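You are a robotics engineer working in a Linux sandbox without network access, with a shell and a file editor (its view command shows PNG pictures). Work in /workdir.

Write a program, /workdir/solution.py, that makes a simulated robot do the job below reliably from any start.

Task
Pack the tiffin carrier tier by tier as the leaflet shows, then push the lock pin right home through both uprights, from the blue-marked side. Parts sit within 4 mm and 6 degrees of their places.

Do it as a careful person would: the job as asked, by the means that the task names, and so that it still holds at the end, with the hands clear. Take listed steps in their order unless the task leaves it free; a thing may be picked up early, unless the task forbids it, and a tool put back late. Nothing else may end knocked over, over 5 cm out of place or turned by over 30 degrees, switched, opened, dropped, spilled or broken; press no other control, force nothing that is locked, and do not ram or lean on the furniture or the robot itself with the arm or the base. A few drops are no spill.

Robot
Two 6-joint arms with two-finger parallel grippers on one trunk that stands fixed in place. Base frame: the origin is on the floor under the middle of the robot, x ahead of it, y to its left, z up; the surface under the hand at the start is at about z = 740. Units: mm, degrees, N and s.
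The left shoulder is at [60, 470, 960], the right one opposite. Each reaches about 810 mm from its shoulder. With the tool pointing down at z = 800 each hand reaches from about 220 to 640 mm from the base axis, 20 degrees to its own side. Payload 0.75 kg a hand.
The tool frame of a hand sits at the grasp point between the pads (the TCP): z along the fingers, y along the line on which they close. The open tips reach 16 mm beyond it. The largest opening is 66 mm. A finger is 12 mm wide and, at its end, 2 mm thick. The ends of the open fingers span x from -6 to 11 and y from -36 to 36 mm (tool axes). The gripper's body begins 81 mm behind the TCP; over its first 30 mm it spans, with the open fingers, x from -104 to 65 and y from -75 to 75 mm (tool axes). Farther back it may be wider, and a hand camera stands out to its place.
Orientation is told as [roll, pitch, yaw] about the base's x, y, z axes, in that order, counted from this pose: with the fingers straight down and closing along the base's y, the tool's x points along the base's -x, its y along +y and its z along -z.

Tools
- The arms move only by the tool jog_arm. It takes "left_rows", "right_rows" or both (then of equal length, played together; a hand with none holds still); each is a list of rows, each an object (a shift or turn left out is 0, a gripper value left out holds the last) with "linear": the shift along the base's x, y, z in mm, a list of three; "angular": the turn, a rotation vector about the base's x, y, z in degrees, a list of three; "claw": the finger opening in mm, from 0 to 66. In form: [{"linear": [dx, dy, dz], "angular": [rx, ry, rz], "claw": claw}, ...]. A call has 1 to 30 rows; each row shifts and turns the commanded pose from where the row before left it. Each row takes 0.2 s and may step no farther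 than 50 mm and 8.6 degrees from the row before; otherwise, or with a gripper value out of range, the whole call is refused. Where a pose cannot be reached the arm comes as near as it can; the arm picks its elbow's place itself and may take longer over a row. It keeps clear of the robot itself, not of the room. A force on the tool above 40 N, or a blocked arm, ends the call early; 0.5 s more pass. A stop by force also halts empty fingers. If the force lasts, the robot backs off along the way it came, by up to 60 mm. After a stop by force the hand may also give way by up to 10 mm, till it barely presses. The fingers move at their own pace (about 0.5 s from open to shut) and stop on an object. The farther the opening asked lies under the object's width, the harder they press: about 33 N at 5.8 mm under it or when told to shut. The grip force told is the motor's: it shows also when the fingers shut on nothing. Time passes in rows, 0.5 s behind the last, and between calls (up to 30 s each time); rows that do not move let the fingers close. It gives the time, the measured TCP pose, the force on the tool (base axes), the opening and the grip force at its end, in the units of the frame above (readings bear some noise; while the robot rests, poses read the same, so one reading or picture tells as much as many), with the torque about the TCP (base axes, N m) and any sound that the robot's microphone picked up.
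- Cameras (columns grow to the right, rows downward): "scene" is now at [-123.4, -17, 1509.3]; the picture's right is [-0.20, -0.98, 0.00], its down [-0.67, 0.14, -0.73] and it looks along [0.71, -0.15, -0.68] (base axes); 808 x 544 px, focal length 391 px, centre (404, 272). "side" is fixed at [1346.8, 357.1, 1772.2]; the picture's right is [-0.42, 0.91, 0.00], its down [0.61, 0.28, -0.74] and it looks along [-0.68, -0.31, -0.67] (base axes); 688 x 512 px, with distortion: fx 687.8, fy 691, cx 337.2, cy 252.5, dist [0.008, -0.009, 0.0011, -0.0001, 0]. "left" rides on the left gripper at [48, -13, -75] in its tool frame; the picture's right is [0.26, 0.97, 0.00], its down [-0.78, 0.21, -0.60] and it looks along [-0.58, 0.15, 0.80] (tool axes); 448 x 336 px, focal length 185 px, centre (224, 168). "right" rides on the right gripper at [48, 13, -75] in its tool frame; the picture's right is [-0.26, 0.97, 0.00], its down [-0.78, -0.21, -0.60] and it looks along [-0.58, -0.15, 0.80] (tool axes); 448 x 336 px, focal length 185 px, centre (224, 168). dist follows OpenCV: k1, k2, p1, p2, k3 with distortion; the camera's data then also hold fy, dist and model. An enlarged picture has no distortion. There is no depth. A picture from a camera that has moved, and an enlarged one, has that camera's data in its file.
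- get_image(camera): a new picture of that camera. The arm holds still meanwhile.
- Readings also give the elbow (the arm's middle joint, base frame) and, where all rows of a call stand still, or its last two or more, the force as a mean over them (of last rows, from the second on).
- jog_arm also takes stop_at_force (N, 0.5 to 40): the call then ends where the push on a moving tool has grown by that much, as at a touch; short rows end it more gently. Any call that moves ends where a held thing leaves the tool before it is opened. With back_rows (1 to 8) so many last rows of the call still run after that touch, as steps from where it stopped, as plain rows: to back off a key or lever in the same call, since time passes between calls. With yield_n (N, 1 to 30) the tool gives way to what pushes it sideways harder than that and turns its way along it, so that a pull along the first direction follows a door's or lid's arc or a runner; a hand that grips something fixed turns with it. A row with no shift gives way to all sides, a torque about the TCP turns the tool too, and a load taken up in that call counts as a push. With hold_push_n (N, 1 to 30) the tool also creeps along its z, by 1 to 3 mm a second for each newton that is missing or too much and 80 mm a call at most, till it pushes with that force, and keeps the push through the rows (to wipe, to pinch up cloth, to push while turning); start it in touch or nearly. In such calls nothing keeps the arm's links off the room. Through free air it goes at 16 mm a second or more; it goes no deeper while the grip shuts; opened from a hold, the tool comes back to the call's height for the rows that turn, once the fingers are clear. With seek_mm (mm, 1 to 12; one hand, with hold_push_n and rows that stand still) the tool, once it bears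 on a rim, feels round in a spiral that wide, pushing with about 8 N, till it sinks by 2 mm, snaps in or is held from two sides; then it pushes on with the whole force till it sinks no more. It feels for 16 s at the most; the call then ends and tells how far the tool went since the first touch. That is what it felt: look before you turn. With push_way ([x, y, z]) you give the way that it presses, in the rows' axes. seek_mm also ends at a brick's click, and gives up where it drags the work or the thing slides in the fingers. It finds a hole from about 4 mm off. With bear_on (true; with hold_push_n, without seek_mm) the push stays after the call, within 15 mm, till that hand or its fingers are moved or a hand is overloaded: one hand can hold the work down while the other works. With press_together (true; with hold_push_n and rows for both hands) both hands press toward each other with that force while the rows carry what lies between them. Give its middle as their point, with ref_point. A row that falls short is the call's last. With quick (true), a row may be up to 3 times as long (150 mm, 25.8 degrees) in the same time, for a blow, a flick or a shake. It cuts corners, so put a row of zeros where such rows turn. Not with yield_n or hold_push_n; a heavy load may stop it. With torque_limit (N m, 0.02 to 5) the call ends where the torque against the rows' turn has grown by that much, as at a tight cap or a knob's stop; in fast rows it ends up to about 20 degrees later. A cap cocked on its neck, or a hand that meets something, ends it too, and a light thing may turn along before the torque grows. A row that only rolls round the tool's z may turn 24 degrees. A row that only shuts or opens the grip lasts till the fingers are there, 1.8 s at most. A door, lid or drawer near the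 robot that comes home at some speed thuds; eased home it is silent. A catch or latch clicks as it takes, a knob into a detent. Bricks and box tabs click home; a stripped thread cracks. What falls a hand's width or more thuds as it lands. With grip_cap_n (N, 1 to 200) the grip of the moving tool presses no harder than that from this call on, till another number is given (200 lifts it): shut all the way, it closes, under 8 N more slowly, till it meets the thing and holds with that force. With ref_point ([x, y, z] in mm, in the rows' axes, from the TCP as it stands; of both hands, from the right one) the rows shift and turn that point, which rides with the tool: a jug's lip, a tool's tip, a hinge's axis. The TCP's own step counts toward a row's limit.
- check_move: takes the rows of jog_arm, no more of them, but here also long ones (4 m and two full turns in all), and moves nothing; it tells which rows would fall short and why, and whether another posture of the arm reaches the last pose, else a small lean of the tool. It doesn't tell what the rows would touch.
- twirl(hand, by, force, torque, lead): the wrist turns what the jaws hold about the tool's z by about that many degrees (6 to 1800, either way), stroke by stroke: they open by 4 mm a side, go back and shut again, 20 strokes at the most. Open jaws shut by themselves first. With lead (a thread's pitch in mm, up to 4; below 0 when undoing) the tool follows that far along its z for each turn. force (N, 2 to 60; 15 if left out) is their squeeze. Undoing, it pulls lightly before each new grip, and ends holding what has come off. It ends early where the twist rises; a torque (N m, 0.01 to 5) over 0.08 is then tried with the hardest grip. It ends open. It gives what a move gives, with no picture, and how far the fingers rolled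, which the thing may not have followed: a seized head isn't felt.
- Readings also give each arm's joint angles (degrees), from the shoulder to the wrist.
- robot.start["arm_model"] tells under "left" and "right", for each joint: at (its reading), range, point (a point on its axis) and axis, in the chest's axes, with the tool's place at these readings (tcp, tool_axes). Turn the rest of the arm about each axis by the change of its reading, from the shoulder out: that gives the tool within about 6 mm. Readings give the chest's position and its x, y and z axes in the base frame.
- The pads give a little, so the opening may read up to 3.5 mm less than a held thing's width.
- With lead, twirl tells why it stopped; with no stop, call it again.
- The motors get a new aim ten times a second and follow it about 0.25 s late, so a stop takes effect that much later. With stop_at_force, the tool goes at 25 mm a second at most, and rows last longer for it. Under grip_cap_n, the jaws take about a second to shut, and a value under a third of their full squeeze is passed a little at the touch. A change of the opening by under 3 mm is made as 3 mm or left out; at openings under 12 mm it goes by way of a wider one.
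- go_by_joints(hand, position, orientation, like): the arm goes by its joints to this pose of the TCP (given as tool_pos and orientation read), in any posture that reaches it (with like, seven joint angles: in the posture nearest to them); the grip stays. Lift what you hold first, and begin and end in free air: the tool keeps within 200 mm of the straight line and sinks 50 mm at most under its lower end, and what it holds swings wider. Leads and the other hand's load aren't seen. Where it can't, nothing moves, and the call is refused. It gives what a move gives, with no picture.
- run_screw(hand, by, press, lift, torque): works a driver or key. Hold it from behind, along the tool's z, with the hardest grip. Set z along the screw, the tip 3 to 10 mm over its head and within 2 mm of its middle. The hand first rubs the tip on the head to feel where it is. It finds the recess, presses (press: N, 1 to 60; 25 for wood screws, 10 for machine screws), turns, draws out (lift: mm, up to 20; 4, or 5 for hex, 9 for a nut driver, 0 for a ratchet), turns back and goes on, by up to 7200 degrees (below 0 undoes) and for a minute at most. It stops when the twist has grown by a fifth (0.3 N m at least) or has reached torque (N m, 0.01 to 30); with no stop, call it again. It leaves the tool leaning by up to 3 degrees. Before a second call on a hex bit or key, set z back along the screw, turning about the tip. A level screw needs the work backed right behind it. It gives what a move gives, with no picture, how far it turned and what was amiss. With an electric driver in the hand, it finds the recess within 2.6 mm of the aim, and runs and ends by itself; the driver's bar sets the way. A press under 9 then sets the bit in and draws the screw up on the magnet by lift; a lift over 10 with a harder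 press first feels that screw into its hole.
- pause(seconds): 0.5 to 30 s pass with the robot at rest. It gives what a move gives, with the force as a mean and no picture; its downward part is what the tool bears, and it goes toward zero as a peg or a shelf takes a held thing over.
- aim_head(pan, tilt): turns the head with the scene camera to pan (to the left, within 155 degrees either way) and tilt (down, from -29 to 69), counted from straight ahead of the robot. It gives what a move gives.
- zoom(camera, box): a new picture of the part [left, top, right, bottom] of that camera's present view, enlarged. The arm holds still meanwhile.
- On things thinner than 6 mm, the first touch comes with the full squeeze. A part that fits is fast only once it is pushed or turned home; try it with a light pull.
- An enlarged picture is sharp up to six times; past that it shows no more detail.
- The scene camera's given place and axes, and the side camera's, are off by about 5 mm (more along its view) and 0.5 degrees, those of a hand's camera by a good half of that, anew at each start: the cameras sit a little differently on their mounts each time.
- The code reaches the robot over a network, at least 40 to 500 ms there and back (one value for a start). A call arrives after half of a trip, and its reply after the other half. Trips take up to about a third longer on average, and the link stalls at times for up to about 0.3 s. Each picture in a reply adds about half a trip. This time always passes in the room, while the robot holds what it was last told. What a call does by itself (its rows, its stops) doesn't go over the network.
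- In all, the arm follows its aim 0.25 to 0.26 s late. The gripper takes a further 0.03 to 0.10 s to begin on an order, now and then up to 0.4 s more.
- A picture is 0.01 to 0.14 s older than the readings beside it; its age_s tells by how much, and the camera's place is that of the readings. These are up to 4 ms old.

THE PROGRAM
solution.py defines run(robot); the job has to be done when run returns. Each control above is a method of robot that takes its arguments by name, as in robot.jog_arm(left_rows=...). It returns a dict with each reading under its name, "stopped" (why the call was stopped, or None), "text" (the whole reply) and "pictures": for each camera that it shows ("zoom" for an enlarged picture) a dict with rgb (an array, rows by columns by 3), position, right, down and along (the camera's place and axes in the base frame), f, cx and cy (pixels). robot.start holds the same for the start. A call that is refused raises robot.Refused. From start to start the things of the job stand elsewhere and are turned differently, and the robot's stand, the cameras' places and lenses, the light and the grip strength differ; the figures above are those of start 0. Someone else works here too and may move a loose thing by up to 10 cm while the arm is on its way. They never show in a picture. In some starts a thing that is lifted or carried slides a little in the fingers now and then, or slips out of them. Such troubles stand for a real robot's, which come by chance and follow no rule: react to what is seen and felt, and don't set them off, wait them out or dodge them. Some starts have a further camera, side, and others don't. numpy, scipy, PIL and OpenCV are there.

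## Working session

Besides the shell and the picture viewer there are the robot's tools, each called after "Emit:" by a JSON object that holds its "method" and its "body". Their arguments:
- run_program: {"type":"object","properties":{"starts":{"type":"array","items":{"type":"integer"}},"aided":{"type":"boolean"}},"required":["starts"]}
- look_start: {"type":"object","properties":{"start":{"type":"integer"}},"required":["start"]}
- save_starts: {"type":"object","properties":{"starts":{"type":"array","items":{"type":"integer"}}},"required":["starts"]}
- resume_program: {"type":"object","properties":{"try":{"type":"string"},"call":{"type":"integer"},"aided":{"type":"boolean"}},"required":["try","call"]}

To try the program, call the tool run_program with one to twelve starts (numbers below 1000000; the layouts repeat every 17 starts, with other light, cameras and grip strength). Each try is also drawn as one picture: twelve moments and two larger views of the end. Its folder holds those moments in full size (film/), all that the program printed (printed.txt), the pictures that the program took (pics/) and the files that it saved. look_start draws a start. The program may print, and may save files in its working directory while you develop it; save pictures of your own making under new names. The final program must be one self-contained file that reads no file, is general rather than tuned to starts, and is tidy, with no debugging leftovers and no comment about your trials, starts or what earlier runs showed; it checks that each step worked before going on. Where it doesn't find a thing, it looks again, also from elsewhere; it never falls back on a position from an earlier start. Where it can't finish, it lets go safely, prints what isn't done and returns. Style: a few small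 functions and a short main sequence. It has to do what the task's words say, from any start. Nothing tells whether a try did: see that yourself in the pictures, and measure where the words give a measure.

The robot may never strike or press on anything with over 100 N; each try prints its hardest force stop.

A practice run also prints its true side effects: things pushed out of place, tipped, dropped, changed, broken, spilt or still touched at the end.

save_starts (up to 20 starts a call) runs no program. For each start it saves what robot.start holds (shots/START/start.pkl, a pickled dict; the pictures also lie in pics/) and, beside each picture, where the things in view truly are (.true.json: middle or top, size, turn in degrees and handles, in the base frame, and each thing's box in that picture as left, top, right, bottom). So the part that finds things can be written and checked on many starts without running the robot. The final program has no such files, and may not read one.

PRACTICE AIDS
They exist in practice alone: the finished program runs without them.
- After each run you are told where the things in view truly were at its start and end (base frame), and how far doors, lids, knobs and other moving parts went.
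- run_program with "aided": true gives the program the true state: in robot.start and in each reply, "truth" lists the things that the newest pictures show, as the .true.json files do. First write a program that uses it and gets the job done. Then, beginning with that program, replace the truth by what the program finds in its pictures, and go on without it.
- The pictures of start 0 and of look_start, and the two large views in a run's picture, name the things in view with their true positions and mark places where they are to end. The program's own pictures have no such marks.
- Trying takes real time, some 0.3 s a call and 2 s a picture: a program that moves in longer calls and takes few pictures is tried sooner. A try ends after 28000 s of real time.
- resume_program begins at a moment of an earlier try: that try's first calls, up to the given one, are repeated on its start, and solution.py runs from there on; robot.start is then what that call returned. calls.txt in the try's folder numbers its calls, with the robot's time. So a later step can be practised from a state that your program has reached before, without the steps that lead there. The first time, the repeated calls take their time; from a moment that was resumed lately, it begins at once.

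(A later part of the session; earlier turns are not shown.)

Emit:
{"method": "run_program", "body": {"starts": [9,0], "aided": true}}

```text
start 9: the program ran to its end; ended at 649 s after 474 calls; force stops 1, the hardest at 54 N; side effects: none; picture: runs/014_start9/film.png
truly, at the start (base frame, mm): tiffin frame middle [453.0, -14.0, 829.0], turned 13.0 degrees; green tier middle [351.0, 189.0, 773.0], turned 43.0 degrees; rice box middle [563.0, -181.0, 766.0], turned 141.0 degrees; rice box middle [537.0, -369.0, 766.0], turned -87.0 degrees; yellow tier middle [355.0, 335.0, 773.0], turned -47.0 degrees; chutney pot middle [697.0, -396.0, 757.0], turned 24.0 degrees; chutney pot middle [375.0, -272.0, 766.0], turned -87.0 degrees; chutney pot middle [378.0, -344.0, 766.0], turned -87.0 degrees; chutney pot middle [378.0, -205.0, 766.0], turned 65.0 degrees; red tier middle [501.0, 331.0, 773.0], turned 43.0 degrees; curry box middle [450.0, -235.0, 766.0], turned -87.0 degrees; curry box middle [330.0, -503.0, 757.0], turned -175.0 degrees; tiffin lid middle [497.0, 184.0, 762.0], turned -92.0 degrees; lock pin middle [312.0, -313.0, 761.0], turned 95.0 degrees; pot board middle [424.0, -305.0, 750.0], turned -87.0 degrees; tier board middle [426.0, 260.0, 744.0], turned -92.0 degrees
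truly, at the end (base frame, mm): tiffin frame middle [301.0, -54.0, 829.0], turned -103.0 degrees; green tier middle [302.0, -53.0, 768.0], turned 57.0 degrees; rice box middle [273.0, -43.0, 773.0], turned 72.0 degrees; rice box middle [489.0, -519.0, 757.0], turned -90.0 degrees; yellow tier middle [355.0, 335.0, 773.0], turned -47.0 degrees; chutney pot middle [697.0, -396.0, 757.0], turned 24.0 degrees; chutney pot middle [375.0, -272.0, 766.0], turned -87.0 degrees; chutney pot middle [378.0, -344.0, 766.0], turned -87.0 degrees; chutney pot middle [378.0, -205.0, 766.0], turned 65.0 degrees; red tier middle [501.0, 331.0, 773.0], turned 43.0 degrees; curry box middle [450.0, -235.0, 766.0], turned -87.0 degrees; curry box middle [330.0, -503.0, 757.0], turned -175.0 degrees; tiffin lid middle [497.0, 184.0, 762.0], turned -92.0 degrees; lock pin middle [312.0, -313.0, 761.0], turned 94.0 degrees; pot board middle [424.0, -305.0, 750.0], turned -87.0 degrees
187 Looking again: the rice box is not seated
262 Looking again: the rice box is not seated
322 Looking again: the rice box is not seated
385 Looking again: the rice box is not seated
441 Looking again: the right arm was stopped: stopped in row 3 (right hand): the force on the tool passed its limit at 54 N (the readings are from after the stop); the commanded pose is now the measured one
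         ~~~~^^^^^^^^^^^^^^^
  File "solution.py", line 1257, in run
    persist(cell, lambda: len(cell.packed(kind)) == kind.count, lambda: pack_one(cell, kind), kind.count + 4)
    ~~~~~~~^^^^^^^^^^^^^^^^^^^^^^^^^^^^^^^^^^^^^^^^^^^^^^^^^^^^^^^^^^^^^^^^^^^^^^^^^^^^^^^^^^^^^^^^^^^^^^^^^^
  File "solution.py", line 1243, in persist
    raise Trouble('out of tries')
<run_path>.Trouble: out of tries

start 0: the program ran to its end; ended at 554 s after 284 calls; force stops 0; side effects: none; picture: runs/014_start0/film.png
truly, at the start (base frame, mm): tiffin frame middle [528.0, -103.0, 829.0], turned -121.0 degrees; green tier middle [397.0, 118.0, 773.0], turned 47.0 degrees; rice box middle [398.0, -572.0, 757.0], turned -169.0 degrees; rice box middle [584.0, -439.0, 766.0], turned -90.0 degrees; yellow tier middle [392.0, 264.0, 773.0], turned -43.0 degrees; chutney pot middle [352.0, -58.0, 757.0], turned 2.0 degrees; chutney pot middle [429.0, -345.0, 766.0], turned 83.0 degrees; chutney pot middle [427.0, -406.0, 766.0], turned -90.0 degrees; chutney pot middle [354.0, -163.0, 757.0], turned -118.0 degrees; red tier middle [538.0, 269.0, 773.0], turned 47.0 degrees; curry box middle [548.0, -328.0, 766.0], turned 169.0 degrees; curry box middle [504.0, -439.0, 766.0], turned -90.0 degrees; tiffin lid middle [609.0, 77.0, 762.0], turned -172.0 degrees; lock pin middle [363.0, -372.0, 761.0], turned 93.0 degrees; pot board middle [475.0, -370.0, 750.0], turned -90.0 degrees; tier board middle [468.0, 194.0, 744.0], turned -88.0 degrees
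truly, at the end (base frame, mm): tiffin frame middle [459.0, -21.0, 829.0], turned -120.0 degrees; green tier middle [459.0, -22.0, 768.0], turned 60.0 degrees; rice box middle [398.0, -572.0, 757.0], turned -169.0 degrees; rice box middle [529.0, -593.0, 757.0], turned 150.0 degrees; yellow tier middle [392.0, 264.0, 773.0], turned -43.0 degrees; chutney pot middle [352.0, -58.0, 757.0], turned 2.0 degrees; chutney pot middle [429.0, -345.0, 766.0], turned 83.0 degrees; chutney pot middle [427.0, -406.0, 766.0], turned -90.0 degrees; chutney pot middle [354.0, -163.0, 757.0], turned -118.0 degrees; red tier middle [538.0, 269.0, 773.0], turned 47.0 degrees; curry box middle [548.0, -328.0, 766.0], turned 169.0 degrees; curry box middle [504.0, -439.0, 766.0], turned -90.0 degrees; tiffin lid middle [609.0, 77.0, 762.0], turned -172.0 degrees; lock pin middle [363.0, -372.0, 761.0], turned 90.0 degrees; pot board middle [475.0, -370.0, 750.0], turned -90.0 degrees
         ~~~~^^^^^^^^^^^^^^^
  File "solution.py", line 1257, in run
    persist(cell, lambda: len(cell.packed(kind)) == kind.count, lambda: pack_one(cell, kind), kind.count + 4)
    ~~~~~~~^^^^^^^^^^^^^^^^^^^^^^^^^^^^^^^^^^^^^^^^^^^^^^^^^^^^^^^^^^^^^^^^^^^^^^^^^^^^^^^^^^^^^^^^^^^^^^^^^^
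  File "solution.py", line 1243, in persist
    raise Trouble('out of tries')
<run_path>.Trouble: out of tries
```

```bash
cd /workdir && cut -c1-230 runs/014_start9/log.txt | head -230
```

```text
  2    1 REGROUP
  2    1 PARK
  2    1   room 317
  4   12  move left 43 to [ 210.3  598.9 1090.1] miss [ 0.3 -1.1  0.1] [-0.1 -0.3  0.2] q [ 41. -37. 117.  -0.  90.   1.] F [3.8, 1.9, 2.9]
  4   12 PARK
  4   12   room 259
  6   20  move right 38 to [ 209.8 -598.9 1090.6] miss [-0.2  1.1  0.6] [-0.  -0.2 -0.1] q [-41. -37. 117.   0.  90.  -1.] F [4.3, -2.0, 4.0]
  8   20    find frame [458.7   9. ] True sc 0.59 0.84 0.84 0.48 0.33 0.34 0.28 0.34 0.35 0.35 0.44 0.59 n 405 d [-19.4 -11.5  -1.1  -0.1   0.1 -16.8] sd [16.8 16.9  7.3  0.5  0.5  7.5] err [-3.6  7.3  0.5] h0.4 l0.0/0
  9   20    find green tier [351.4 198.9] True sc 0.62 0.65 0.66 0.61 0.58 0.58 n 302 d [-5.4  2.7  3.5  0.1 -0.1  1.5] sd [13.1 13.4  5.2  6.   6.  22.5] err [-3.6  6.8 -0.7] h18.5 l0.1/0
 10   20    find yellow tier [ 664.2 -628.5] False sc 0.23 0.26 0.27 0.23 0.26 0.24 n 245 d [-37.1   9.    3.6  16.6  -9.1  39.3] sd [14.2 13.   5.6  6.   6.  22.5] 
 11   20    find yellow tier [350.2 373.5] True sc 0.59 0.67 0.67 0.58 0.77 0.77 n 343 d [-15.8  27.6   3.8  -0.   -0.1 -16. ] sd [13.3 12.8  5.3  6.   6.  22.5] err [-5.7 10.9 -0.1] h1.1 l0.1/0
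 12   20    find red tier [496.5 342.4] True sc 0.44 0.75 0.75 0.57 0.54 0.57 n 288 d [ 1.   1.5  2.8  0.2 -0.3 14. ] sd [12.8 13.2  5.3  6.   6.  22.5] err [-4.3 12.7 -1.5] h1.0 l0.3/0
 13   20    find lid [508.1 192.8] True sc 0.82 n 159 d [-21.9   2.   11.8   0.1  -0.1   0. ] sd [12.8 12.9  5.2  6.   6.   0.5] err [-8.4 10.2  7.2] h0.0 l0.2/0
 14   20    find curry box [ 442.5 -232.9] True sc 0.32 0.24 0.28 0.29 0.30 0.27 0.32 0.33 0.82 0.82 0.82 0.31 n 155 d [ -5.8   8.2   5.6  -0.   -0.6 -27.5] sd [12.6 13.   5.2  6.   6.  11.3] err [-0.8 10.8  1.1] h-0.5 l0.6/0
 15   20    find curry box [ 325.7 -492.1] True sc 0.29 0.32 0.31 0.35 0.31 0.85 0.85 0.85 0.85 0.25 0.34 0.27 n 159 d [-2.5 -6.  -3.1 -0.5 -0.  35.4] sd [12.8 12.8  5.4  6.   6.  11.3] err [-0.1 11.   2.4] h0.4 l0.5/0
 16   20    find rice box [ 531.7 -365.5] True sc 0.29 0.25 0.24 0.24 0.24 0.35 0.28 0.33 0.74 0.74 0.74 0.40 n 156 d [ -5.    5.3   4.5   0.1  -0.7 -27.5] sd [12.5 12.9  5.3  6.   6.  11.3] err [-0.5 10.3  0. ] h-0.5 l0.7/0
 17   20    find rice box [ 560.2 -173.9] True sc 0.25 0.28 0.31 0.36 0.66 0.66 0.36 0.29 0.19 0.28 0.23 0.25 n 151 d [ 5.5 -5.   5.3  3.2 -4.8 -9.3] sd [12.5 12.7  5.2  6.   6.  11.3] err [-5.  11.2  0.9] h-0.5 l5.7/9
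 18   20    find chutney pot [ 375.5 -202.6] True sc 0.66 n 128 d [ 4.2  5.1  0.3 -1.4 -1.7  0. ] sd [12.5 12.4  5.2  6.   6.   0.5] err [ 0.7  7.6 -3.5] h-0.0 l1.4/0
 19   20    find chutney pot [ 374.4 -341.2] True sc 0.73 n 127 d [ 8.1  2.4 -3.6 -0.  -0.3  0. ] sd [12.6 12.4  5.2  6.   6.   0.5] err [ 3.8  4.9 -7.3] h0.0 l0.2/0
 20   20    find chutney pot [ 371.5 -269.7] True sc 0.72 n 128 d [ 6.1  3.2 -2.7  0.1 -0.6  0. ] sd [12.5 12.4  5.2  6.   6.   0.5] err [ 1.9  5.2 -6.5] h0.0 l0.6/0
 21   20    find chutney pot [ 683.7 -387.2] True sc 0.67 n 128 d [11.2  1.1 -5.   0.2 -0.3  0. ] sd [12.5 12.6  5.3  6.   6.   0.4] err [-2.9  9.4  0.4] h-0.0 l0.4/0
 22   20    find lock pin [ 310.3 -389. ] True sc 0.29 0.31 0.80 0.47 0.48 0.65 0.28 0.31 0.32 0.35 0.32 0.25 n 141 d [ 5.4 -6.5 -6.4 10.7  4.  32.1] sd [12.4 12.4  5.2  6.   6.  11.3] err [ 2.7  3.3 -7.8] h-2.7 l11.3/90
 22   20 PLAN frame 267 ('1.2', 'right', 'lean 15', array([449.1,  -7. , 739.8]), array([298., -54., 740.]), '-105', '0.2')
 22   20 PICK frame
 22   20 PARK
 22   20   room 101
 24   54  move right 38 to [387.1 -42.4 976.8] miss [ 0.7 -0.6 -2.2] [-0.   0.3  0.3] q [ 48.  32.  61.  12.  79. -56.] F [-8.3, -10.3, -2.3]
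 25   56  claw 19 19.1
 26   56    fingers True sc 0.86 n 74 d [ 0.4  1.1  0.5 -0.1 -0.  -0. ] sd [2.4 2.1 2.7 0.3 0.3 0.3] 
 27   56    right/frame True sc 0.70 n 380 d [-2.  -7.7  0.6  1.   1.4 -2.1] sd [18.9 18.4 10.7  2.3  2.5  2.4] err [-3.1  5.8  0.3] h0.2 l0.0/0
 28   59  move right 5 to [384.8 -33.2 939.6] miss [-0.1 -0.2 -0.8] [ 0.2  0.1 -0. ] q [ 48.  33.  66.  14.  73. -56.] F [0.9, 1.0, 2.8]
 29   59    right/frame True sc 0.69 n 379 d [-0.1 -0.2 -0.4  0.1  0.   0. ] sd [1.1 1.1 0.9 0.4 0.4 0.5] err [-3.2  5.6  0.3] h0.2 l0.0/0
 30   61  move right 5 to [382.9 -24.  906.7] miss [0.1 0.4 0.1] [ 0.3 -0.1 -0.1] q [ 49.  36.  68.  14.  68. -57.] F [0.4, 0.5, 4.2]
 31   62  claw 0 2.8
 32   64  move right 5 to [381.3 -25.2 920.9] miss [-1.2 -1.  -9.6] [-1.1  0.9  0.3] q [ 49.  36.  64.  14.  73. -56.] F [1.2, 1.0, -8.6]
 33   64    right/frame True sc 0.72 n 296 d [-5.7  2.2 -1.8 -0.1  2.   0.9] sd [2.2 2.3 2.3 2.5 2.5 2.5] err [-3.1  5.7  0.8] h0.1 l3.3/3
 33   64 PLAN frame 267 ('0.6', 'right', 'lean 15', array([440.4, -12.8, 752.4]), array([298., -54., 740.]), '-105', '0.2')
 33   64 PUT frame
 33   64   room 27
 35   72  move right 31 to [315.1  13.5 931.3] miss [ 0.6 -0.   1.4] [-0.1  0.5  0.1] q [ 66.  41.  53. -14.  86.  85.] F [-4.8, -14.8, -4.6]
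 36   72    right/frame True sc 0.75 n 297 d [-0.7  0.  -0.2 -0.1  0.3 -0.3] sd [0.8 0.8 0.8 1.5 1.5 1.6] err [-2.9  4.3  0.3] h-0.5 l0.6/0
 36   72 LINE_UP frame 25 2.5
 37   72    right/frame True sc 0.76 n 300 d [-0.1 -0.1 -0.3 -0.1  0.   0. ] sd [0.6 0.6 0.6 0.5 0.5 0.6] err [-2.9  4.5  0.2] h-0.4 l0.7/0
 38   72    scene/frame True sc 0.76 n 376 d [ 0.5 -0.8 -0.4  0.  -0.5 -0.1] sd [3.  3.  2.4 0.7 0.7 0.7] err [-3.5  4.7 -0.1] h-0.5 l0.6/0
 39   77  move right 11 to [313.   15.3 905.1] miss [-1.2  1.7  0.8] [-0.4  0.4 -0. ] q [ 67.  42.  57. -14.  81.  86.] F [2.5, 5.7, 3.8]
 39   77 LET_GO frame
 40   79  claw 10 9.3
 41   81  move right 6 to [309.   17.9 925.4] miss [0.5 0.2 1. ] [-0.4  0.2 -0.2] q [ 67.  41.  55. -14.  84.  85.] F [0.7, -0.1, -5.9]
 42   83  claw 23 23.4
 43   85  move right 6 to [295.7  21.7 985.3] miss [ 0.3 -0.8  2.8] [-0.3  0.3  0.3] q [ 68.  40.  45. -13.  95.  84.] F [-5.9, -15.9, -3.9]
 44   85    right/frame True sc 0.74 n 400 d [ 3.3 -0.8  0.2 -0.2 -0.1  0.1] sd [4.9 5.1 1.7 0.5 0.5 3.1] err [-2.8  5.   0.5] h0.4 l0.0/0
 45   85    scene/frame True sc 0.76 n 440 d [-0.1  0.2 -0.4  0.1  0.  -0.3] sd [1.4 1.5 1.  0.4 0.4 0.6] err [-2.9  5.   0.4] h0.2 l0.0/0
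 45   85 REGROUP
 45   85 PARK
 45   85 PARK
 45   85   room 218
 47   97  move right 47 to [ 209.5 -600.  1091.6] miss [-0.4  0.3  1.4] [ 0.3 -0.3 -0.4] q [-43. -36. 117.   1.  90.  -1.] F [5.1, -1.8, 3.4]
 48   97    scene/frame True sc 0.76 n 440 d [-0.  -0.  -0.1  0.2  0.  -0.3] sd [2.1 2.1 0.8 0.3 0.3 2. ] err [-3.1  5.1  0.4] h-0.0 l0.0/0
 49   97    scene/green tier True sc 0.67 n 302 d [-0.   0.1  0.2 -0.  -0.   0.7] sd [2.2 2.1 2.3 2.  2.  2. ] err [-3.2  5.7 -1.1] h19.1 l0.2/0
 50   97    scene/yellow tier True sc 0.76 n 343 d [ 0.1  0.2  0.3  0.  -0.   0.1] sd [2.1 2.2 2.3 2.  2.  2. ] err [-4.2  5.4 -0.6] h0.9 l0.2/0
 51   97    scene/red tier True sc 0.75 n 287 d [-0.1  0.   0.1 -0.  -0.  -0. ] sd [2.4 2.1 2.4 2.  2.  2. ] err [-2.8  6.9 -2.1] h0.7 l0.2/0
 52   97    scene/lid True sc 0.81 n 159 d [-0.8 -0.3  0.9  0.   0.1 -0. ] sd [2.4 2.1 2.5 2.  2.  2. ] err [-10.8   4.9   8.2] h0.0 l0.2/0
 53   97    scene/curry box True sc 0.80 n 155 d [-0.4 -0.8  1.  -0.1  0.1  0.1] sd [2.3 2.8 3.  2.  2.1 2.1] err [-4.7  6.9  2.7] h-0.7 l0.6/0
 54   97    scene/curry box True sc 0.86 n 159 d [-0.3  0.4 -0.5  0.   0.1  0.1] sd [2.5 2.7 3.  2.  2.  2.1] err [-3.   7.7  2.6] h0.3 l0.4/0
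 55   97    scene/rice box True sc 0.74 n 156 d [-0.9 -1.5  1.7 -0.2  0.1  0.1] sd [2.6 3.2 3.3 2.  2.1 2.1] err [-4.2  7.8  2.2] h-0.6 l0.6/0
 56   97    scene/rice box True sc 0.70 n 151 d [-0.6  0.3  0.6  1.1 -2.   1. ] sd [3.4 2.5 3.2 2.1 2.1 2. ] err [-5.9  7.7  2.4] h0.3 l8.5/9
 57   97    scene/chutney pot True sc 0.68 n 127 d [ 0.3  0.1 -0.4  0.6  0.2  0.1] sd [2.8 2.2 3.4 2.1 2.1 2. ] err [-0.3  5.4 -3.1] h-0.0 l0.7/0
 58   97    scene/chutney pot True sc 0.74 n 127 d [ 0.3 -0.1 -0.3  0.1 -0.2 -0. ] sd [2.8 2.4 3.3 2.1 2.1 2. ] err [ 2.8  3.  -6.9] h0.0 l0.3/0
 59   97    scene/chutney pot True sc 0.72 n 129 d [ 0.5 -0.2 -0.6  0.2 -0.2  0.1] sd [2.8 2.3 3.4 2.1 2.1 2. ] err [ 1.8  3.6 -6.6] h0.0 l0.8/0
 60   97    scene/chutney pot True sc 0.67 n 128 d [ 2.8 -1.4 -2.6 -0.4  0.   0.1] sd [4.  2.7 3.7 2.1 2.1 2. ] err [-0.1  6.5 -2.1] h-0.0 l0.4/0
 61   97    scene/lock pin True sc 0.83 n 141 d [-0.7 -1.  -1.1 -1.1  0.5  0.2] sd [2.8 3.3 3.5 3.6 2.2 2.2] err [ 3.5  1.8 -9.4] h-2.4 l10.4/90
 62   97 PLAN frame 0 None
 62   97 PLAN green tier 2 ('0.4', 'left', 'lean 0', array([347.7, 194.7, 747.8]), array([295.9, -51.9, 743. ]), '75', '0.0')
 62   97 PICK green tier
 62   97 PARK
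 62   97   room 18
 62   97   room 38
 64  118  move left 40 to [300.9 229.  861.7] miss [ 0.9  0.1 -2.7] [-0.  -0.2 -0.1] q [-45.   9. 119.  -0.  52.  83.] F [1.4, -0.2, 3.3]
 65  119  claw 18 17.9
 66  119    fingers True sc 0.87 n 74 d [-0.9 -1.6  0.7 -0.1 -0.   0.2] sd [2.4 2.1 2.7 0.3 0.2 0.2] 
 67  119    left/green tier True sc 0.67 n 219 d [-1.8 -3.9  2.   0.8  1.4 -1.5] sd [11.3 14.3  7.9  2.5  1.9  2.8] err [-1.5  5.6 -1. ] h18.8 l0.4/0
 68  122  move left 5 to [301.9 229.3 823.6] miss [-0.1  0.2 -1.1] [ 0.1 -0.   0.1] q [-44.  14. 120.  -2.  46.  87.] F [0.5, -0.7, 4.1]
 69  122    left/green tier True sc 0.72 n 196 d [-0.4 -0.8 -0.1  0.2  0.4  0.1] sd [1.1 1.  1.  0.5 0.5 0.6] err [-1.2  5.5 -1.1] h18.8 l0.6/0
 70  124  move left 5 to [302.2 228.7 789.3] miss [ 0.2 -0.3 -0.3] [-0.1  0.2  0.2] q [-44.  20. 121.  -2.  40.  87.] F [0.4, -2.0, 3.1]
 71  125  claw 0 2.1
 72  127  move left 5 to [302.2 229.9 813.5] miss [-0.1  0.6 -0.4] [ 0.2 -0.1 -0.1] q [-43.  16. 120.  -3.  44.  88.] F [-0.9, -0.6, -7.2]
 73  127    left/green tier True sc 0.65 n 117 d [-3.7  1.6 -0.1  0.4 -0.1  1.3] sd [2.2 2.1 2.3 2.5 2.5 2.5] err [-0.5  5.4 -1. ] h26.2 l1.2/1
 73  127 PLAN green tier 2 ('0.2', 'left', 'lean 0', array([346.1, 190.5, 772. ]), array([297.1, -52. , 743. ]), '75', '0.0')
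 73  127 PUT green tier
 73  127   room -2
 73  127   room 2
 73  127   room 12
 73  127   room 12
 73  127   room 12
 74  134  move left 29 to [246.3 -23.4 977.7] miss [0.4 1.1 6.4] [-0.4  0.  -0.5] q [-69.  36.  51.  -1.  92.  49.] F [4.8, -8.9, 1.9]
 75  134    left/green tier True sc 0.63 n 119 d [-0.1  0.2 -0.   0.2 -0.2  0.6] sd [0.8 0.8 0.8 1.5 1.5 1.6] err [-0.7  5.2 -1.9] h26.8 l0.1/1
 75  134 LINE_UP green tier 188.0 1.2
 76  135  move left 1 to [246.7 -23.2 969. ] miss [ 0.8  0.7 -2. ] [-0.   0.2 -0.1] q [-69.  37.  52.  -1.  91.  50.] F [6.5, -12.7, 2.0]
 77  136  move left 1 to [244.6 -23.8 970.9] miss [-1.3  0.1 -0.2] [ 0.3 -0.2  0.4] q [-69.  36.  52.  -2.  91.  51.] F [-1.9, 6.3, -6.4]
 78  137  move left 1 to [245.9 -23.8 973.1] miss [0.  0.1 2.1] [-0.1 -0.  -0.1] q [-69.  36.  52.  -1.  92.  50.] F [-0.3, 4.3, -5.3]
 79  138  move left 1 to [247.  -23.6 967.9] miss [ 1.1  0.3 -3.1] [-0.   0.4 -0.1] q [-69.  37.  52.  -1.  91.  50.] F [0.8, -1.0, 2.1]
 80  138    left/frame True sc 0.73 n 225 d [ 2.  -2.4 -2.4 -0.7 -0.5  3.3] sd [3.4 4.7 3.1 0.7 0.7 1. ] err [-1.9  5.1  0.4] h1.4 l0.0/0
 80  138    left/green tier True sc 0.65 n 119 d [-0.   0.2  0.1  0.1 -0.   0.2] sd [0.6 0.6 0.6 0.6 0.6 0.6] err [-1.   5.4  0.3] h25.7 l1.0/1
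 81  138    scene/frame True sc 0.78 n 348 d [ 0.   0.1 -0.1  0.1  0.  -1.2] sd [0.7 0.8 0.7 0.3 0.3 0.6] err [-2.   5.1  0.4] h0.4 l0.0/0
 81  138    scene/green tier None sc 0.87 n 35 d [ 0.2  1.1 -0.4 -0.4  0.   0.1] sd [0.8 1.5 1.7 0.6 0.4 0.7] err [-0.9  5.4  0.3] h25.3 l1.0/1
 82  140  move left 1 to [244.9 -22.9 967.7] miss [-0.9  1.2 -3.3] [0.5 0.4 0.1] q [-69.  37.  52.  -2.  91.  48.] F [-0.6, 2.3, -5.3]
 83  141  move left 1 to [245.4 -25.7 970.4] miss [-0.4 -1.5 -0.7] [-0.  -0.2 -0. ] q [-69.  37.  52.  -2.  91.  48.] F [-0.1, 1.4, -6.2]
 84  142  move left 1 to [245.1 -24.2 969.3] miss [-0.7 -0.1 -1.8] [ 0.2 -0.  -0. ] q [-69.  37.  52.  -2.  91.  48.] F [7.9, -18.8, 0.4]
 85  143  move left 1 to [245.7 -24.3 973.8] miss [-0.1 -0.1  2.8] [-0.  -0.   0.1] q [-69.  37.  51.  -2.  91.  48.] F [-0.5, 2.6, -6.1]
 86  143    left/frame True sc 0.78 n 231 d [-0.7 -0.3 -0.6 -0.2  0.1  2.9] sd [1.  1.  1.7 0.5 0.4 0.8] err [-2.   5.2  0.4] h2.0 l0.0/0
 86  143    left/green tier True sc 0.64 n 116 d [ 0.1 -0.1 -0.1 -0.1 -0.1  0.1] sd [0.6 0.6 0.6 0.5 0.5 0.6] err [-0.9  5.6  1. ] h23.3 l0.2/1
 87  143    scene/frame True sc 0.77 n 363 d [ 0.1  0.1 -0.2  0.1  0.1 -1.6] sd [0.7 0.7 0.7 0.3 0.3 0.6] err [-2.1  5.1  0.4] h0.6 l0.0/0
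 87  143    scene/green tier None sc 0.89 n 35 d [ 0.2  0.8 -0.3 -0.3  0.   0. ] sd [0.8 1.3 1.3 0.5 0.4 0.6] err [-0.8  5.4  0. ] h23.7 l0.1/1
 88  146  move left 1 to [246.  -24.9 974. ] miss [ 0.5 -0.5  2.9] [-0.4 -0.4  0. ] q [-69.  37.  51.  -2.  91.  46.] F [5.5, -13.1, 1.3]
 89  146  move left 1 to [246.7 -23.8 971. ] miss [ 1.1  0.6 -0.2] [-0.2  0.2 -0.2] q [-69.  37.  51.  -1.  91.  46.] F [-4.4, 13.5, -4.7]
 90  147  move left 1 to [246.  -25.1 969.5] miss [ 0.4 -0.7 -1.7] [0.2 0.2 0.1] q [-69.  38.  51.  -2.  92.  46.] F [-0.4, 2.8, -1.3]
 91  148  move left 1 to [245.3 -24.3 967.2] miss [-0.3  0.1 -3.9] [0.4 0.2 0. ] q [-69.  37.  51.  -2.  91.  46.] F [8.4, -19.0, 0.3]
 92  148    left/frame True sc 0.81 n 222 d [-0.1 -0.3 -0.5  0.   0.1  2.3] sd [1.  1.  1.3 0.5 0.3 0.8] err [-2.3  5.   0.4] h2.0 l0.0/0
 92  148    left/green tier True sc 0.64 n 118 d [ 0.  -0.  -0.1 -0.  -0.1  0.4] sd [0.6 0.6 0.6 0.5 0.5 0.6] err [-1.   5.   1.1] h23.3 l0.6/0
 93  148    scene/frame True sc 0.76 n 357 d [ 0.   0.2 -0.1  0.1  0.  -1.6] sd [0.7 0.7 0.6 0.3 0.3 0.6] err [-2.3  5.   0.4] h0.7 l0.0/0
 93  148    scene/green tier True sc 0.85 n 40 d [ 0.3  1.6 -0.7 -0.5  0.1 -0. ] sd [0.7 1.1 1.2 0.5 0.4 0.5] err [-1.4  5.3  0.7] h22.8 l0.3/0
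 94  151  move left 1 to [244.1 -21.4 968.3] miss [-1.4  3.  -3. ] [0.4 0.5 0.1] q [-69.  37.  51.  -2.  92.  45.] F [-1.5, 2.2, -6.5]
 95  152  move left 1 to [245.4 -24.9 974.4] miss [-0.  -0.5  3.1] [-0.4 -0.3 -0. ] q [-69.  37.  50.  -2.  92.  45.] F [-5.3, 13.7, -5.9]
 96  152  move left 1 to [245.8 -25.5 972.9] miss [ 0.4 -1.1  1.6] [-0.2 -0.2  0. ] q [-69.  38.  50.  -2.  92.  45.] F [-5.1, 12.4, -4.4]
 97  153  move left 1 to [245.8 -25.7 970. ] miss [ 0.4 -1.3 -1.3] [-0.1 -0.2  0. ] q [-69.  38.  50.  -2.  92.  45.] F [6.8, -18.9, 1.4]
 98  153    left/frame True sc 0.82 n 227 d [-0.2 -0.8  0.6  0.   0.2  1.8] sd [1.  1.  1.2 0.4 0.3 0.7] err [-2.7  4.8  0.4] h1.9 l0.0/0
 98  153    left/green tier True sc 0.63 n 117 d [-0.  -0.1  0.1  0.   0.  -0.1] sd [0.6 0.6 0.6 0.5 0.5 0.5] err [-1.7  5.3  0.1] h22.1 l0.3/0
 99  153    scene/frame True sc 0.75 n 357 d [-0.   0.4 -0.1  0.   0.  -1.4] sd [0.7 0.7 0.6 0.3 0.3 0.6] err [-2.5  4.8  0.4] h0.7 l0.0/0
 99  153    scene/green tier None sc 0.86 n 36 d [ 0.1  0.2 -0.1 -0.1  0.  -0. ] sd [0.7 0.8 1.1 0.4 0.4 0.5] err [-1.6  5.2  0.1] h21.7 l0.3/0
 99  153 LINE_UP green tier 156.0 1.2
100  156  move left 4 to [246.3 -24.7 941.3] miss [ 1.2 -0.   2. ] [-0.2 -0.2 -0.1] q [-69.  38.  56.  -2.  86.  44.] F [5.6, -14.5, 0.4]
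101  157  move left 1 to [246.2 -24.5 940.6] miss [0.9 0.1 1.3] [-0.2 -0.1  0. ] q [-69.  38.  56.  -2.  86.  45.] F [0.6, -0.7, 2.7]
102  158  move left 1 to [245.4 -24.  937.7] miss [ 0.1  0.6 -1.6] [ 0.2  0.3 -0.1] q [-69.  38.  56.  -2.  86.  44.] F [1.2, -2.1, 1.3]
103  159  move left 1 to [244.5 -25.2 937.9] miss [-0.8 -0.6 -1.5] [ 0.1 -0.1  0.1] q [-69.  38.  56.  -2.  86.  45.] F [5.3, -12.7, -1.8]
104  159    left/frame True sc 0.78 n 195 d [-0.8  0.  -0.1  0.   0.1  1.3] sd [1.2 1.2 1.2 0.4 0.4 0.7] err [-2.5  4.8  0.4] h1.6 l0.0/0
104  159    left/green tier True sc 0.64 n 117 d [ 0.1 -0.1  0.1 -0.  -0.1 -0.3] sd [0.6 0.6 0.6 0.5 0.5 0.6] err [-1.6  5.2 -0.1] h20.9 l0.3/0
105  159    scene/frame True sc 0.72 n 234 d [ 0.   0.1 -0.1 -0.1 -0.  -1. ] sd [0.7 0.7 0.6 0.3 0.3 0.5] err [-2.4  4.8  0.4] h0.8 l0.0/0
105  159    scene/green tier None sc 0.88 n 34 d [-0.1  0.6 -0.3 -0.2 -0.  -0. ] sd [0.7 0.8 1.1 0.4 0.4 0.5] err [-1.4  5.2  0.1] h20.6 l0.4/0
106  161  move left 1 to [245.3 -23.9 938.5] miss [ 0.2  1.  -0.8] [ 0.1  0.3 -0.1] q [-69.  38.  56.  -2.  86.  43.] F [4.1, -8.7, -2.8]
107  162  move left 1 to [244.1 -25.7 939.8] miss [-1.  -0.8  0.5] [ 0.1 -0.3  0.1] q [-69.  38.  56.  -2.  86.  43.] F [0.6, -0.2, -6.7]
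108  163  move left 1 to [245.4 -26.8 942.7] miss [ 0.3 -1.9  3.4] [-0.4 -0.4  0.1] q [-69.  38.  55.  -2.  86.  44.] F [3.8, -7.4, -3.1]
109  164  move left 1 to [245.8 -25.  939.8] miss [ 0.7 -0.1  0.5] [-0.3  0.1  0. ] q [-69.  38.  56.  -1.  86.  43.] F [6.0, -13.9, -0.5]
110  164    left/frame True sc 0.76 n 196 d [-0.2  0.3  0.4 -0.3 -0.1  0.3] sd [0.9 1.  1.1 0.4 0.3 0.7] err [-2.2  4.8  0.4] h0.9 l0.0/0
110  164    left/green tier True sc 0.65 n 118 d [-0.1  0.1  0.1  0.1  0.2  0.1] sd [0.6 0.6 0.6 0.5 0.5 0.5] err [-0.6  5.6  0.1] h20.8 l0.2/1
111  164    scene/frame True sc 0.75 n 240 d [ 0.2 -0.1 -0.1 -0.  -0.  -0.6] sd [0.7 0.7 0.6 0.3 0.3 0.5] err [-2.3  4.7  0.4] h0.4 l0.0/0
111  164    scene/green tier None sc 0.84 n 34 d [ 0.3  1.3 -0.7 -0.5  0.  -0.1] sd [0.7 0.8 1.  0.4 0.4 0.5] err [-0.7  3.5  1.2] h20.6 l0.1/1
112  166  move left 1 to [243.6 -24.  937.9] miss [-1.8  0.6 -1.3] [ 0.3  0.1 -0.1] q [-69.  38.  56.  -2.  86.  43.] F [0.9, -7.8, -3.2]
113  167  move left 1 to [246.1 -26.1 942.8] miss [ 0.6 -1.5  3.6] [-0.4 -0.4  0. ] q [-69.  38.  55.  -2.  86.  44.] F [2.9, -5.7, -3.1]
114  168  move left 1 to [246.2 -23.  937.6] miss [ 0.8  1.6 -1.6] [-0.   0.4  0.1] q [-69.  38.  56.  -1.  86.  44.] F [0.3, -1.6, 2.3]
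115  169  move left 1 to [244.1 -23.5 936.5] miss [-1.3  1.1 -2.7] [ 0.6  0.2 -0.3] q [-69.  38.  56.  -2.  86.  43.] F [-4.8, 12.0, -4.2]
116  169    left/frame True sc 0.78 n 191 d [ 0.2 -0.5  0.2 -0.1  0.1  1.2] sd [1.  1.  1.  0.4 0.3 0.7] err [-2.5  4.7  0.4] h1.4 l0.0/0
116  169    left/green tier True sc 0.62 n 118 d [ 0.   0.   0.  -0.1 -0.1  0. ] sd [0.6 0.6 0.6 0.5 0.5 0.5] err [-1.4  5.1  0.1] h20.6 l0.8/1
117  169    scene/frame True sc 0.73 n 234 d [-0.1  0.1 -0.  -0.1 -0.  -1. ] sd [0.7 0.7 0.6 0.3 0.3 0.5] err [-2.5  4.7  0.4] h0.6 l0.0/0
117  169    scene/green tier None sc 0.87 n 35 d [ 0.   0.4 -0.3 -0.2 -0.  -0. ] sd [0.7 0.8 1.  0.4 0.4 0.5] err [-1.2  5.1  0.3] h20.3 l0.8/1
118  171  move left 1 to [246.6 -24.9 936.7] miss [ 1.3 -0.2 -2.6] [-0.   0.2 -0.1] q [-69.  38.  56.  -2.  86.  43.] F [6.9, -16.5, -0.5]
119  172  move left 1 to [244.8 -24.  937.8] miss [-0.5  0.7 -1.4] [ 0.4 -0.1  0. ] q [-69.  38.  56.  -2.  86.  43.] F [6.1, -13.9, -1.5]
120  173  move left 1 to [245.1 -24.9 941.8] miss [-0.2 -0.1  2.6] [-0.2  0.3  0. ] q [-69.  38.  55.  -1.  87.  43.] F [0.8, 1.9, -5.2]
121  174  move left 1 to [244.1 -25.3 938.4] miss [-1.2 -0.5 -0.8] [-0.  -0.3  0.1] q [-69.  38.  56.  -2.  86.  43.] F [6.2, -17.8, 0.4]
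122  174    left/frame True sc 0.77 n 193 d [-0.4  0.2  0.   0.1  0.   0.5] sd [1.  1.  1.  0.4 0.3 0.7] err [-2.4  4.8  0.4] h1.0 l0.0/0
122  174    left/green tier True sc 0.64 n 118 d [-0.   0.1  0.1  0.1  0.  -0.2] sd [0.6 0.6 0.6 0.5 0.5 0.5] err [-0.9  5.4  0.2] h20.3 l0.4/0
123  174    scene/frame True sc 0.73 n 236 d [ 0.   0.  -0.1 -0.   0.  -0.8] sd [0.7 0.7 0.6 0.3 0.3 0.5] err [-2.4  4.8  0.4] h0.4 l0.0/0
123  174    scene/green tier None sc 0.86 n 34 d [ 0.   0.6 -0.4 -0.4 -0.1 -0.1] sd [0.7 0.8 1.  0.4 0.4 0.5] err [-0.9  4.4  0.3] h20.1 l0.4/0
123  174 LINE_UP green tier 14 1.2
124  179  move left 15 to [246.1 -25.8 799.9] miss [ 1.  -1.   2.8] [0.1 0.  0.1] q [-69.  46.  68.  -2.  66.  43.] F [0.7, -1.1, 2.2]
125  180  move left 1 to [246.2 -24.3 795.5] miss [ 0.8  0.3 -1.7] [-0.1  0.1 -0. ] q [-69.  46.  68.  -1.  65.  43.] F [5.2, -11.1, -4.8]
126  181  move left 1 to [244.9 -24.2 795.3] miss [-0.5  0.5 -1.9] [ 0.1  0.  -0. ] q [-69.  46.  69.  -2.  65.  43.] F [6.1, -12.6, -6.2]
127  182  move left 1 to [245.  -24.1 797.4] miss [-0.3  0.6  0.2] [0.1 0.2 0.2] q [-69.  46.  68.  -1.  65.  44.] F [0.1, 0.6, -6.6]
128  182    left/frame True sc 0.70 n 79 d [-1.9  4.1  0.  -0.1 -0.2  0.7] sd [1.5 1.6 1.3 0.4 0.4 0.7] err [-1.8  4.6  0.4] h0.9 l0.0/0
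128  182    left/green tier True sc 0.68 n 111 d [-0.   0.2  0.1  0.  -0.   0.4] sd [0.6 0.6 0.6 0.5 0.5 0.5] err [-2.1  5.7  0.8] h21.2 l0.3/1
129  182    scene/frame True sc 0.72 n 120 d [ 0.3 -0.3 -0.1  0.1 -0.  -0.9] sd [0.7 0.7 0.6 0.3 0.3 0.6] err [-2.2  4.4  0.4] h0.1 l0.0/0
129  182    scene/green tier None sc 0.79 n 30 d [-0.3 -0.1  0.2 -0.2 -0.1 -0. ] sd [0.7 0.7 1.  0.5 0.4 0.5] err [-2.5  5.5 -0.2] h21.0 l0.3/1
130  184  move left 1 to [245.2 -25.5 797. ] miss [-0.8 -1.1  0.1] [-0.3 -0.1  0.1] q [-69.  46.  68.  -1.  64.  44.] F [4.1, -13.8, -5.5]
131  185  move left 1 to [245.6 -25.1 799.1] miss [-0.4 -0.7  2.2] [ 0.  -0.1  0.1] q [-69.  46.  68.  -2.  65.  44.] F [-5.0, 12.7, 1.0]
132  186  move left 1 to [246.3 -24.4 797. ] miss [0.3 0.  0.1] [ 0.  -0.1  0.1] q [-69.  46.  68.  -2.  65.  44.] F [-2.4, 3.1, 1.0]
133  186    left/frame True sc 0.71 n 81 d [-0.5  0.4 -0.2 -0.1  0.1  0.5] sd [0.9 0.9 1.  0.4 0.4 0.7] err [-2.   4.6  0.4] h0.4 l0.0/0
133  186    left/green tier True sc 0.68 n 109 d [ 0.1  0.1  0.1  0.  -0.1  0.3] sd [0.6 0.6 0.6 0.5 0.6 0.6] err [-2.8  4.7  0.5] h21.2 l0.1/0
134  186    scene/frame True sc 0.71 n 127 d [ 0.2 -0.3 -0.  -0.   0.  -0.5] sd [0.7 0.7 0.6 0.3 0.3 0.6] err [-2.3  4.5  0.4] h-0.0 l0.0/0
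134  186    scene/green tier None sc 0.83 n 32 d [ 0.3  0.1 -0.2 -0.1 -0.   0. ] sd [0.6 0.7 1.  0.5 0.4 0.5] err [-3.   4.7  0.5] h21.1 l0.1/0
135  188  move left 1 to [246.8 -23.8 796.7] miss [ 0.7  0.3 -0.2] [ 0.   0.1 -0.1] q [-69.  46.  68.  -2.  65.  45.] F [3.0, -9.8, -5.3]
136  188    left/frame True sc 0.72 n 81 d [-0.1 -0.  -0.  -0.   0.1  0.3] sd [0.8 0.8 0.9 0.4 0.3 0.7] err [-2.3  4.5  0.4] h0.3 l0.0/0
136  188    left/green tier True sc 0.69 n 111 d [ 0.1  0.   0.1 -0.  -0.1  0.5] sd [0.6 0.6 0.6 0.5 0.6 0.6] err [-2.4  4.9  0.3] h21.4 l0.1/0
137  188    scene/frame True sc 0.72 n 125 d [ 0.2 -0.2  0.  -0.1 -0.  -0.3] sd [0.6 0.7 0.6 0.3 0.3 0.6] err [-2.4  4.4  0.4] h0.1 l0.0/0
137  188    scene/green tier None sc 0.80 n 33 d [ 0.3 -0.1 -0.  -0.1 -0.   0. ] sd [0.6 0.7 0.9 0.5 0.4 0.5] err [-2.5  4.9  0.3] h21.3 l0.1/0
138  190  move left 1 to [247.  -23.5 796.9] miss [ 0.8  0.3 -0. ] [-0.1  0.  -0.2] q [-69.  46.  68.  -2.  65.  45.] F [3.3, -11.7, -5.6]
139  191  move left 1 to [247.  -23.4 796.6] miss [ 0.8  0.4 -0.3] [-0.1  0.   0.2] q [-69.  46.  69.  -2.  65.  45.] F [5.1, -11.8, -4.3]
140  191    left/frame True sc 0.74 n 83 d [-0.1  0.   0.   0.   0.3  0.9] sd [0.8 0.8 0.9 0.4 0.3 0.7] err [-2.4  4.4  0.4] h0.8 l0.0/0
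140  191    left/green tier True sc 0.69 n 110 d [ 0.1  0.1  0.1 -0.  -0.2  0.2] sd [0.6 0.6 0.6 0.5 0.6 0.6] err [-2.6  4.7  0.4] h21.9 l0.1/0
141  191    scene/frame True sc 0.73 n 124 d [ 0.1 -0.   0.   0.  -0.  -0.7] sd [0.6 0.7 0.6 0.3 0.3 0.6] err [-2.4  4.4  0.4] h0.2 l0.0/0
141  191    scene/green tier None sc 0.77 n 33 d [ 0.3  0.  -0.1 -0.1 -0.   0. ] sd [0.6 0.7 0.9 0.5 0.4 0.5] err [-2.6  4.7  0.4] h21.8 l0.1/0
142  195  move left 6 to [246.2 -24.3 784.9] miss [-0.2 -0.4  2.5] [-0.3 -0.1 -0.3] q [-69.  47.  69.  -2.  63.  44.] F [0.8, 0.1, 4.1]
142  195 LET_GO green tier frame
143  196  claw 9 8.1
144  198  move left 6 to [246.6 -26.3 807.1] miss [ 0.4 -1.6  2.3] [-0.1 -0.2 -0. ] q [-69.  45.  68.  -2.  65.  44.] F [0.9, -2.5, -4.9]
145  199  claw 22 22.1
146  201  move left 6 to [245.3 -25.  863.9] miss [-0.9  0.2  0.4] [-0.  -0.2  0. ] q [-69.  40.  66.  -2.  72.  44.] F [0.7, 0.0, -5.4]
147  201    left/frame True sc 0.81 n 127 d [ 0.9 -1.3 -1.7 -0.4 -0.1  1.9] sd [1.8 1.9 1.1 0.4 0.4 1.6] err [-3.   4.   0.4] h2.0 l0.0/0
147  201    left/green tier True sc 0.68 n 231 d [-0.8  0.6  0.5  0.8  0.2 -2.7] sd [2.1 2.1 2.2 2.  2.  2.1] err [-2.9  4.4  1.8] h20.6 l0.6/0
148  201    scene/frame True sc 0.69 n 91 d [-0.5  0.7  0.  -0.  -0.1 -0.6] sd [0.9 1.  0.6 0.3 0.3 0.7] err [-2.2  4.3  0.4] h1.3 l0.0/0
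148  201    scene/green tier True sc 0.69 n 115 d [ 1.1  0.2 -0.8 -0.1 -0.6 -1. ] sd [0.7 0.8 0.9 0.5 0.5 0.6] err [-2.4  5.3  1.2] h19.6 l0.1/0
148  201 SEATED green tier True [-1.3 -0.1  2.3  0.1  0.1 -2.4] TRUE [([299.0, -57.0, 829.0], -105.0, 0, [740.0, 919.0]), ([299.0, -59.0, 768.0], 54.0, 0, [744.0, 792.0])]
148  201 PLAN rice box 2 ('1.3', 'right', 'lean 12', array([ 529.6, -362.5,  751.2]), array([321.4, -61. , 749.2]), '-106', '0.0')
148  201 PICK rice box
148  201 PARK
148  201   room -5
148  201   room 18
148  201   room 40
150  215  move left 51 to [ 208.8  598.8 1090.8] miss [-1.4 -2.   1.3] [-0.4 -0.7 -0.4] q [ 39. -37. 117.  -1.  90.  -6.] F [2.8, 1.8, 3.9]
150  215   room 98
152  224  move right 40 to [ 549.6 -360.3  862.8] miss [-0.6  0.4 -1.2] [0.1 0.2 0.2] q [11. 45. 60.  2. 88. 10.] F [2.0, -0.4, 3.0]
153  226  claw 30 30.4
154  226    right/rice box True sc 0.83 n 137 d [ 0.6  4.6 -1.   0.2  0.1  0.3] sd [3.  3.9 3.4 0.7 0.8 0.7] err [-2.2  6.2  0.9] h-0.5 l0.5/0
155  228  move right 5 to [ 543.8 -362.4  823.7] miss [-0.1 -0.4  0.1] [ 0.1  0.2 -0.2] q [11. 46. 64.  2. 82. 10.] F [1.7, 1.4, 2.9]
156  228    right/rice box True sc 0.82 n 128 d [-0.2  0.1  0.1 -0.2  0.1  0. ] sd [0.9 1.  0.9 0.6 0.6 0.5] err [-2.2  6.2  1. ] h-0.5 l0.4/0
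157  230  move right 5 to [ 537.1 -363.6  789.4] miss [ 0.4 -1.1 -0. ] [0.2 0.1 0.1] q [11. 48. 68.  3. 76. 10.] F [2.2, 0.1, 3.7]
158  232  claw 0 13.8
159  233  move right 5 to [ 536.1 -362.7  808.7] miss [-0.8  0.1 -3.8] [0.  0.3 0. ] q [11. 46. 68.  3. 79. 10.] F [3.7, -0.1, -6.5]
160  233    right/rice box True sc 0.81 n 123 d [ 0.2  0.3 -0.5  0.7  0.1  0.1] sd [2.1 2.1 2.3 2.5 2.5 2.5] err [-1.8  6.2  0.1] h-0.4 l0.5/0
160  233 PLAN rice box 2 ('1.3', 'right', 'lean 13', array([ 531.2, -363.1,  771.1]), array([321.8, -61.2, 749.2]), '-106', '0.0')
160  233 PUT rice box
160  233   room 16
160  233   room 17
160  233   room 18
160  233   room 18
160  233   room 18
161  240  move right 24 to [326.7 -63.  968.9] miss [-0.6 -0.2 -2.2] [-0.1  0.1 -0.2] q [51. 29. 66. 13. 90. 68.] F [2.8, 3.2, 0.9]
162  240    right/rice box True sc 0.79 n 123 d [ 0.1 -0.1  0.1 -0.1  0.4  0. ] sd [0.8 0.8 0.8 1.6 1.6 1.5] err [-2.3  4.3  0.4] h-0.1 l0.5/1
162  240 LINE_UP rice box 184.0 1.2
163  241  move right 1 to [327.5 -64.  972.1] miss [ 0.5 -1.6  1.1] [ 0.1  0.  -0.1] q [51. 30. 65. 13. 91. 69.] F [-7.3, -10.8, -3.3]
164  242  move right 1 to [328.6 -62.  971.7] miss [1.6 0.4 0.7] [-0.3 -0.2  0.3] q [51. 30. 64. 13. 91. 69.] F [-2.7, -5.1, -1.3]
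165  243  move right 1 to [326.  -63.2 968.9] miss [-1.  -0.8 -2.1] [0.3 0.  0. ] q [51. 30. 65. 13. 91. 69.] F [2.4, 1.8, 2.1]
```

View /workdir/runs/014_start9/film.png

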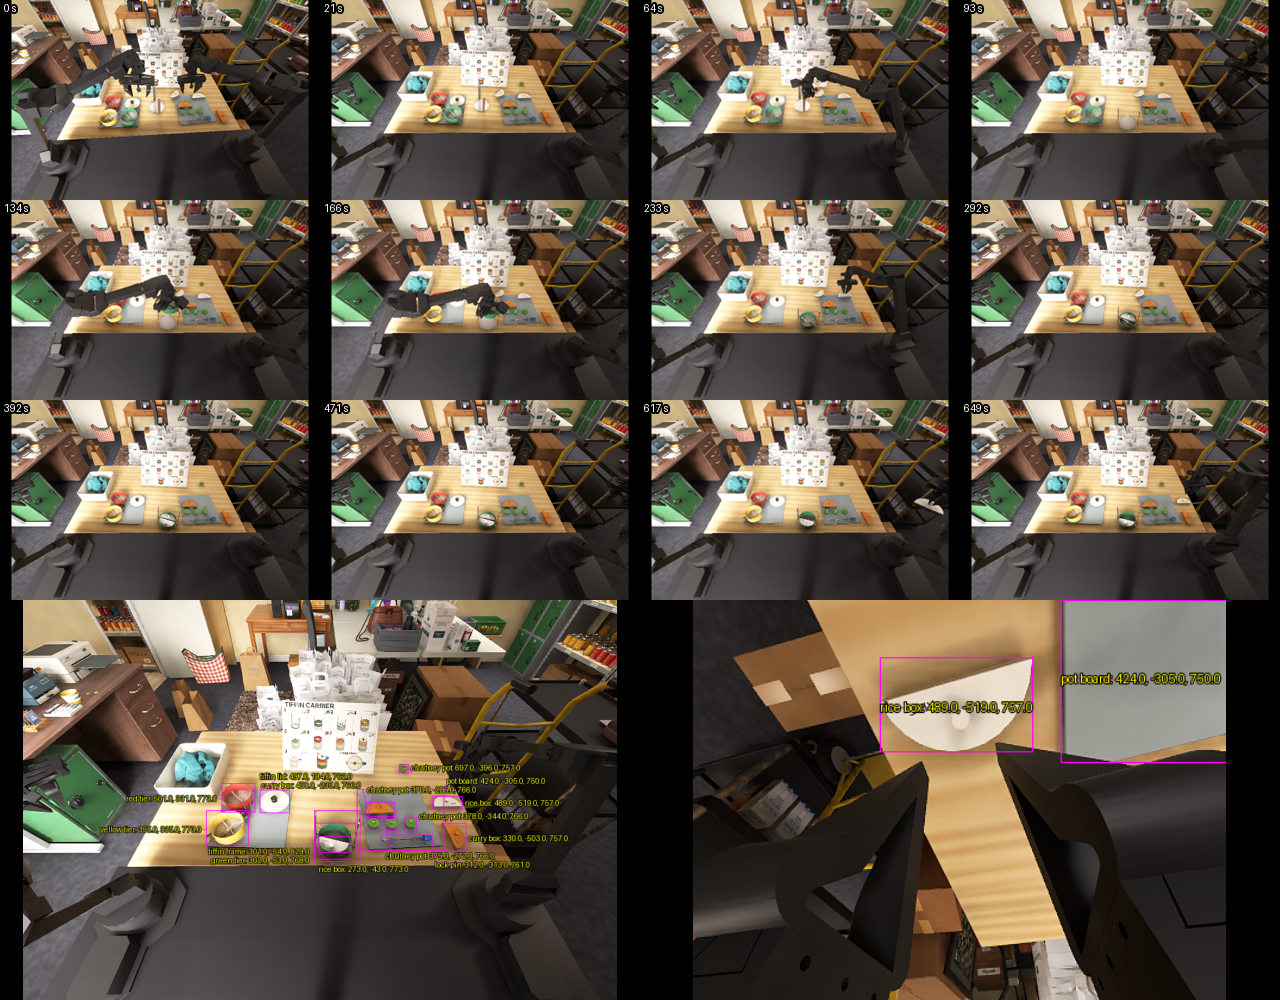

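```bash
cd /workdir/runs/014_start9 && python3 ../../mont.py /workdir/pics/m.png 3 0.7 o0009.jpg o0011.jpg o0012.jpg o0067.jpg o0073.jpg o0104.jpg o0147.jpg o0148.jpg o0187.jpg; ls | head -5; ls | wc -l; cat ../../mont.py
```

```text
calls.txt
film
film.png
log.txt
o0008.jpg
237
import sys
from PIL import Image
def mont(files,out,cols=2,scale=1):
    ims=[Image.open(f).convert('RGB') for f in files]
    ims=[im.resize((int(im.width*scale),int(im.height*scale)),Image.LANCZOS) for im in ims]
    w=max(i.width for i in ims);h=max(i.height for i in ims)
    W=Image.new('RGB',(w*cols,h*((len(ims)+cols-1)//cols)))
    for i,im in enumerate(ims): W.paste(im,((i%cols)*w,(i//cols)*h))
    W.save(out)
if __name__=='__main__':
    mont(sys.argv[4:],sys.argv[1],int(sys.argv[2]),float(sys.argv[3]))
```

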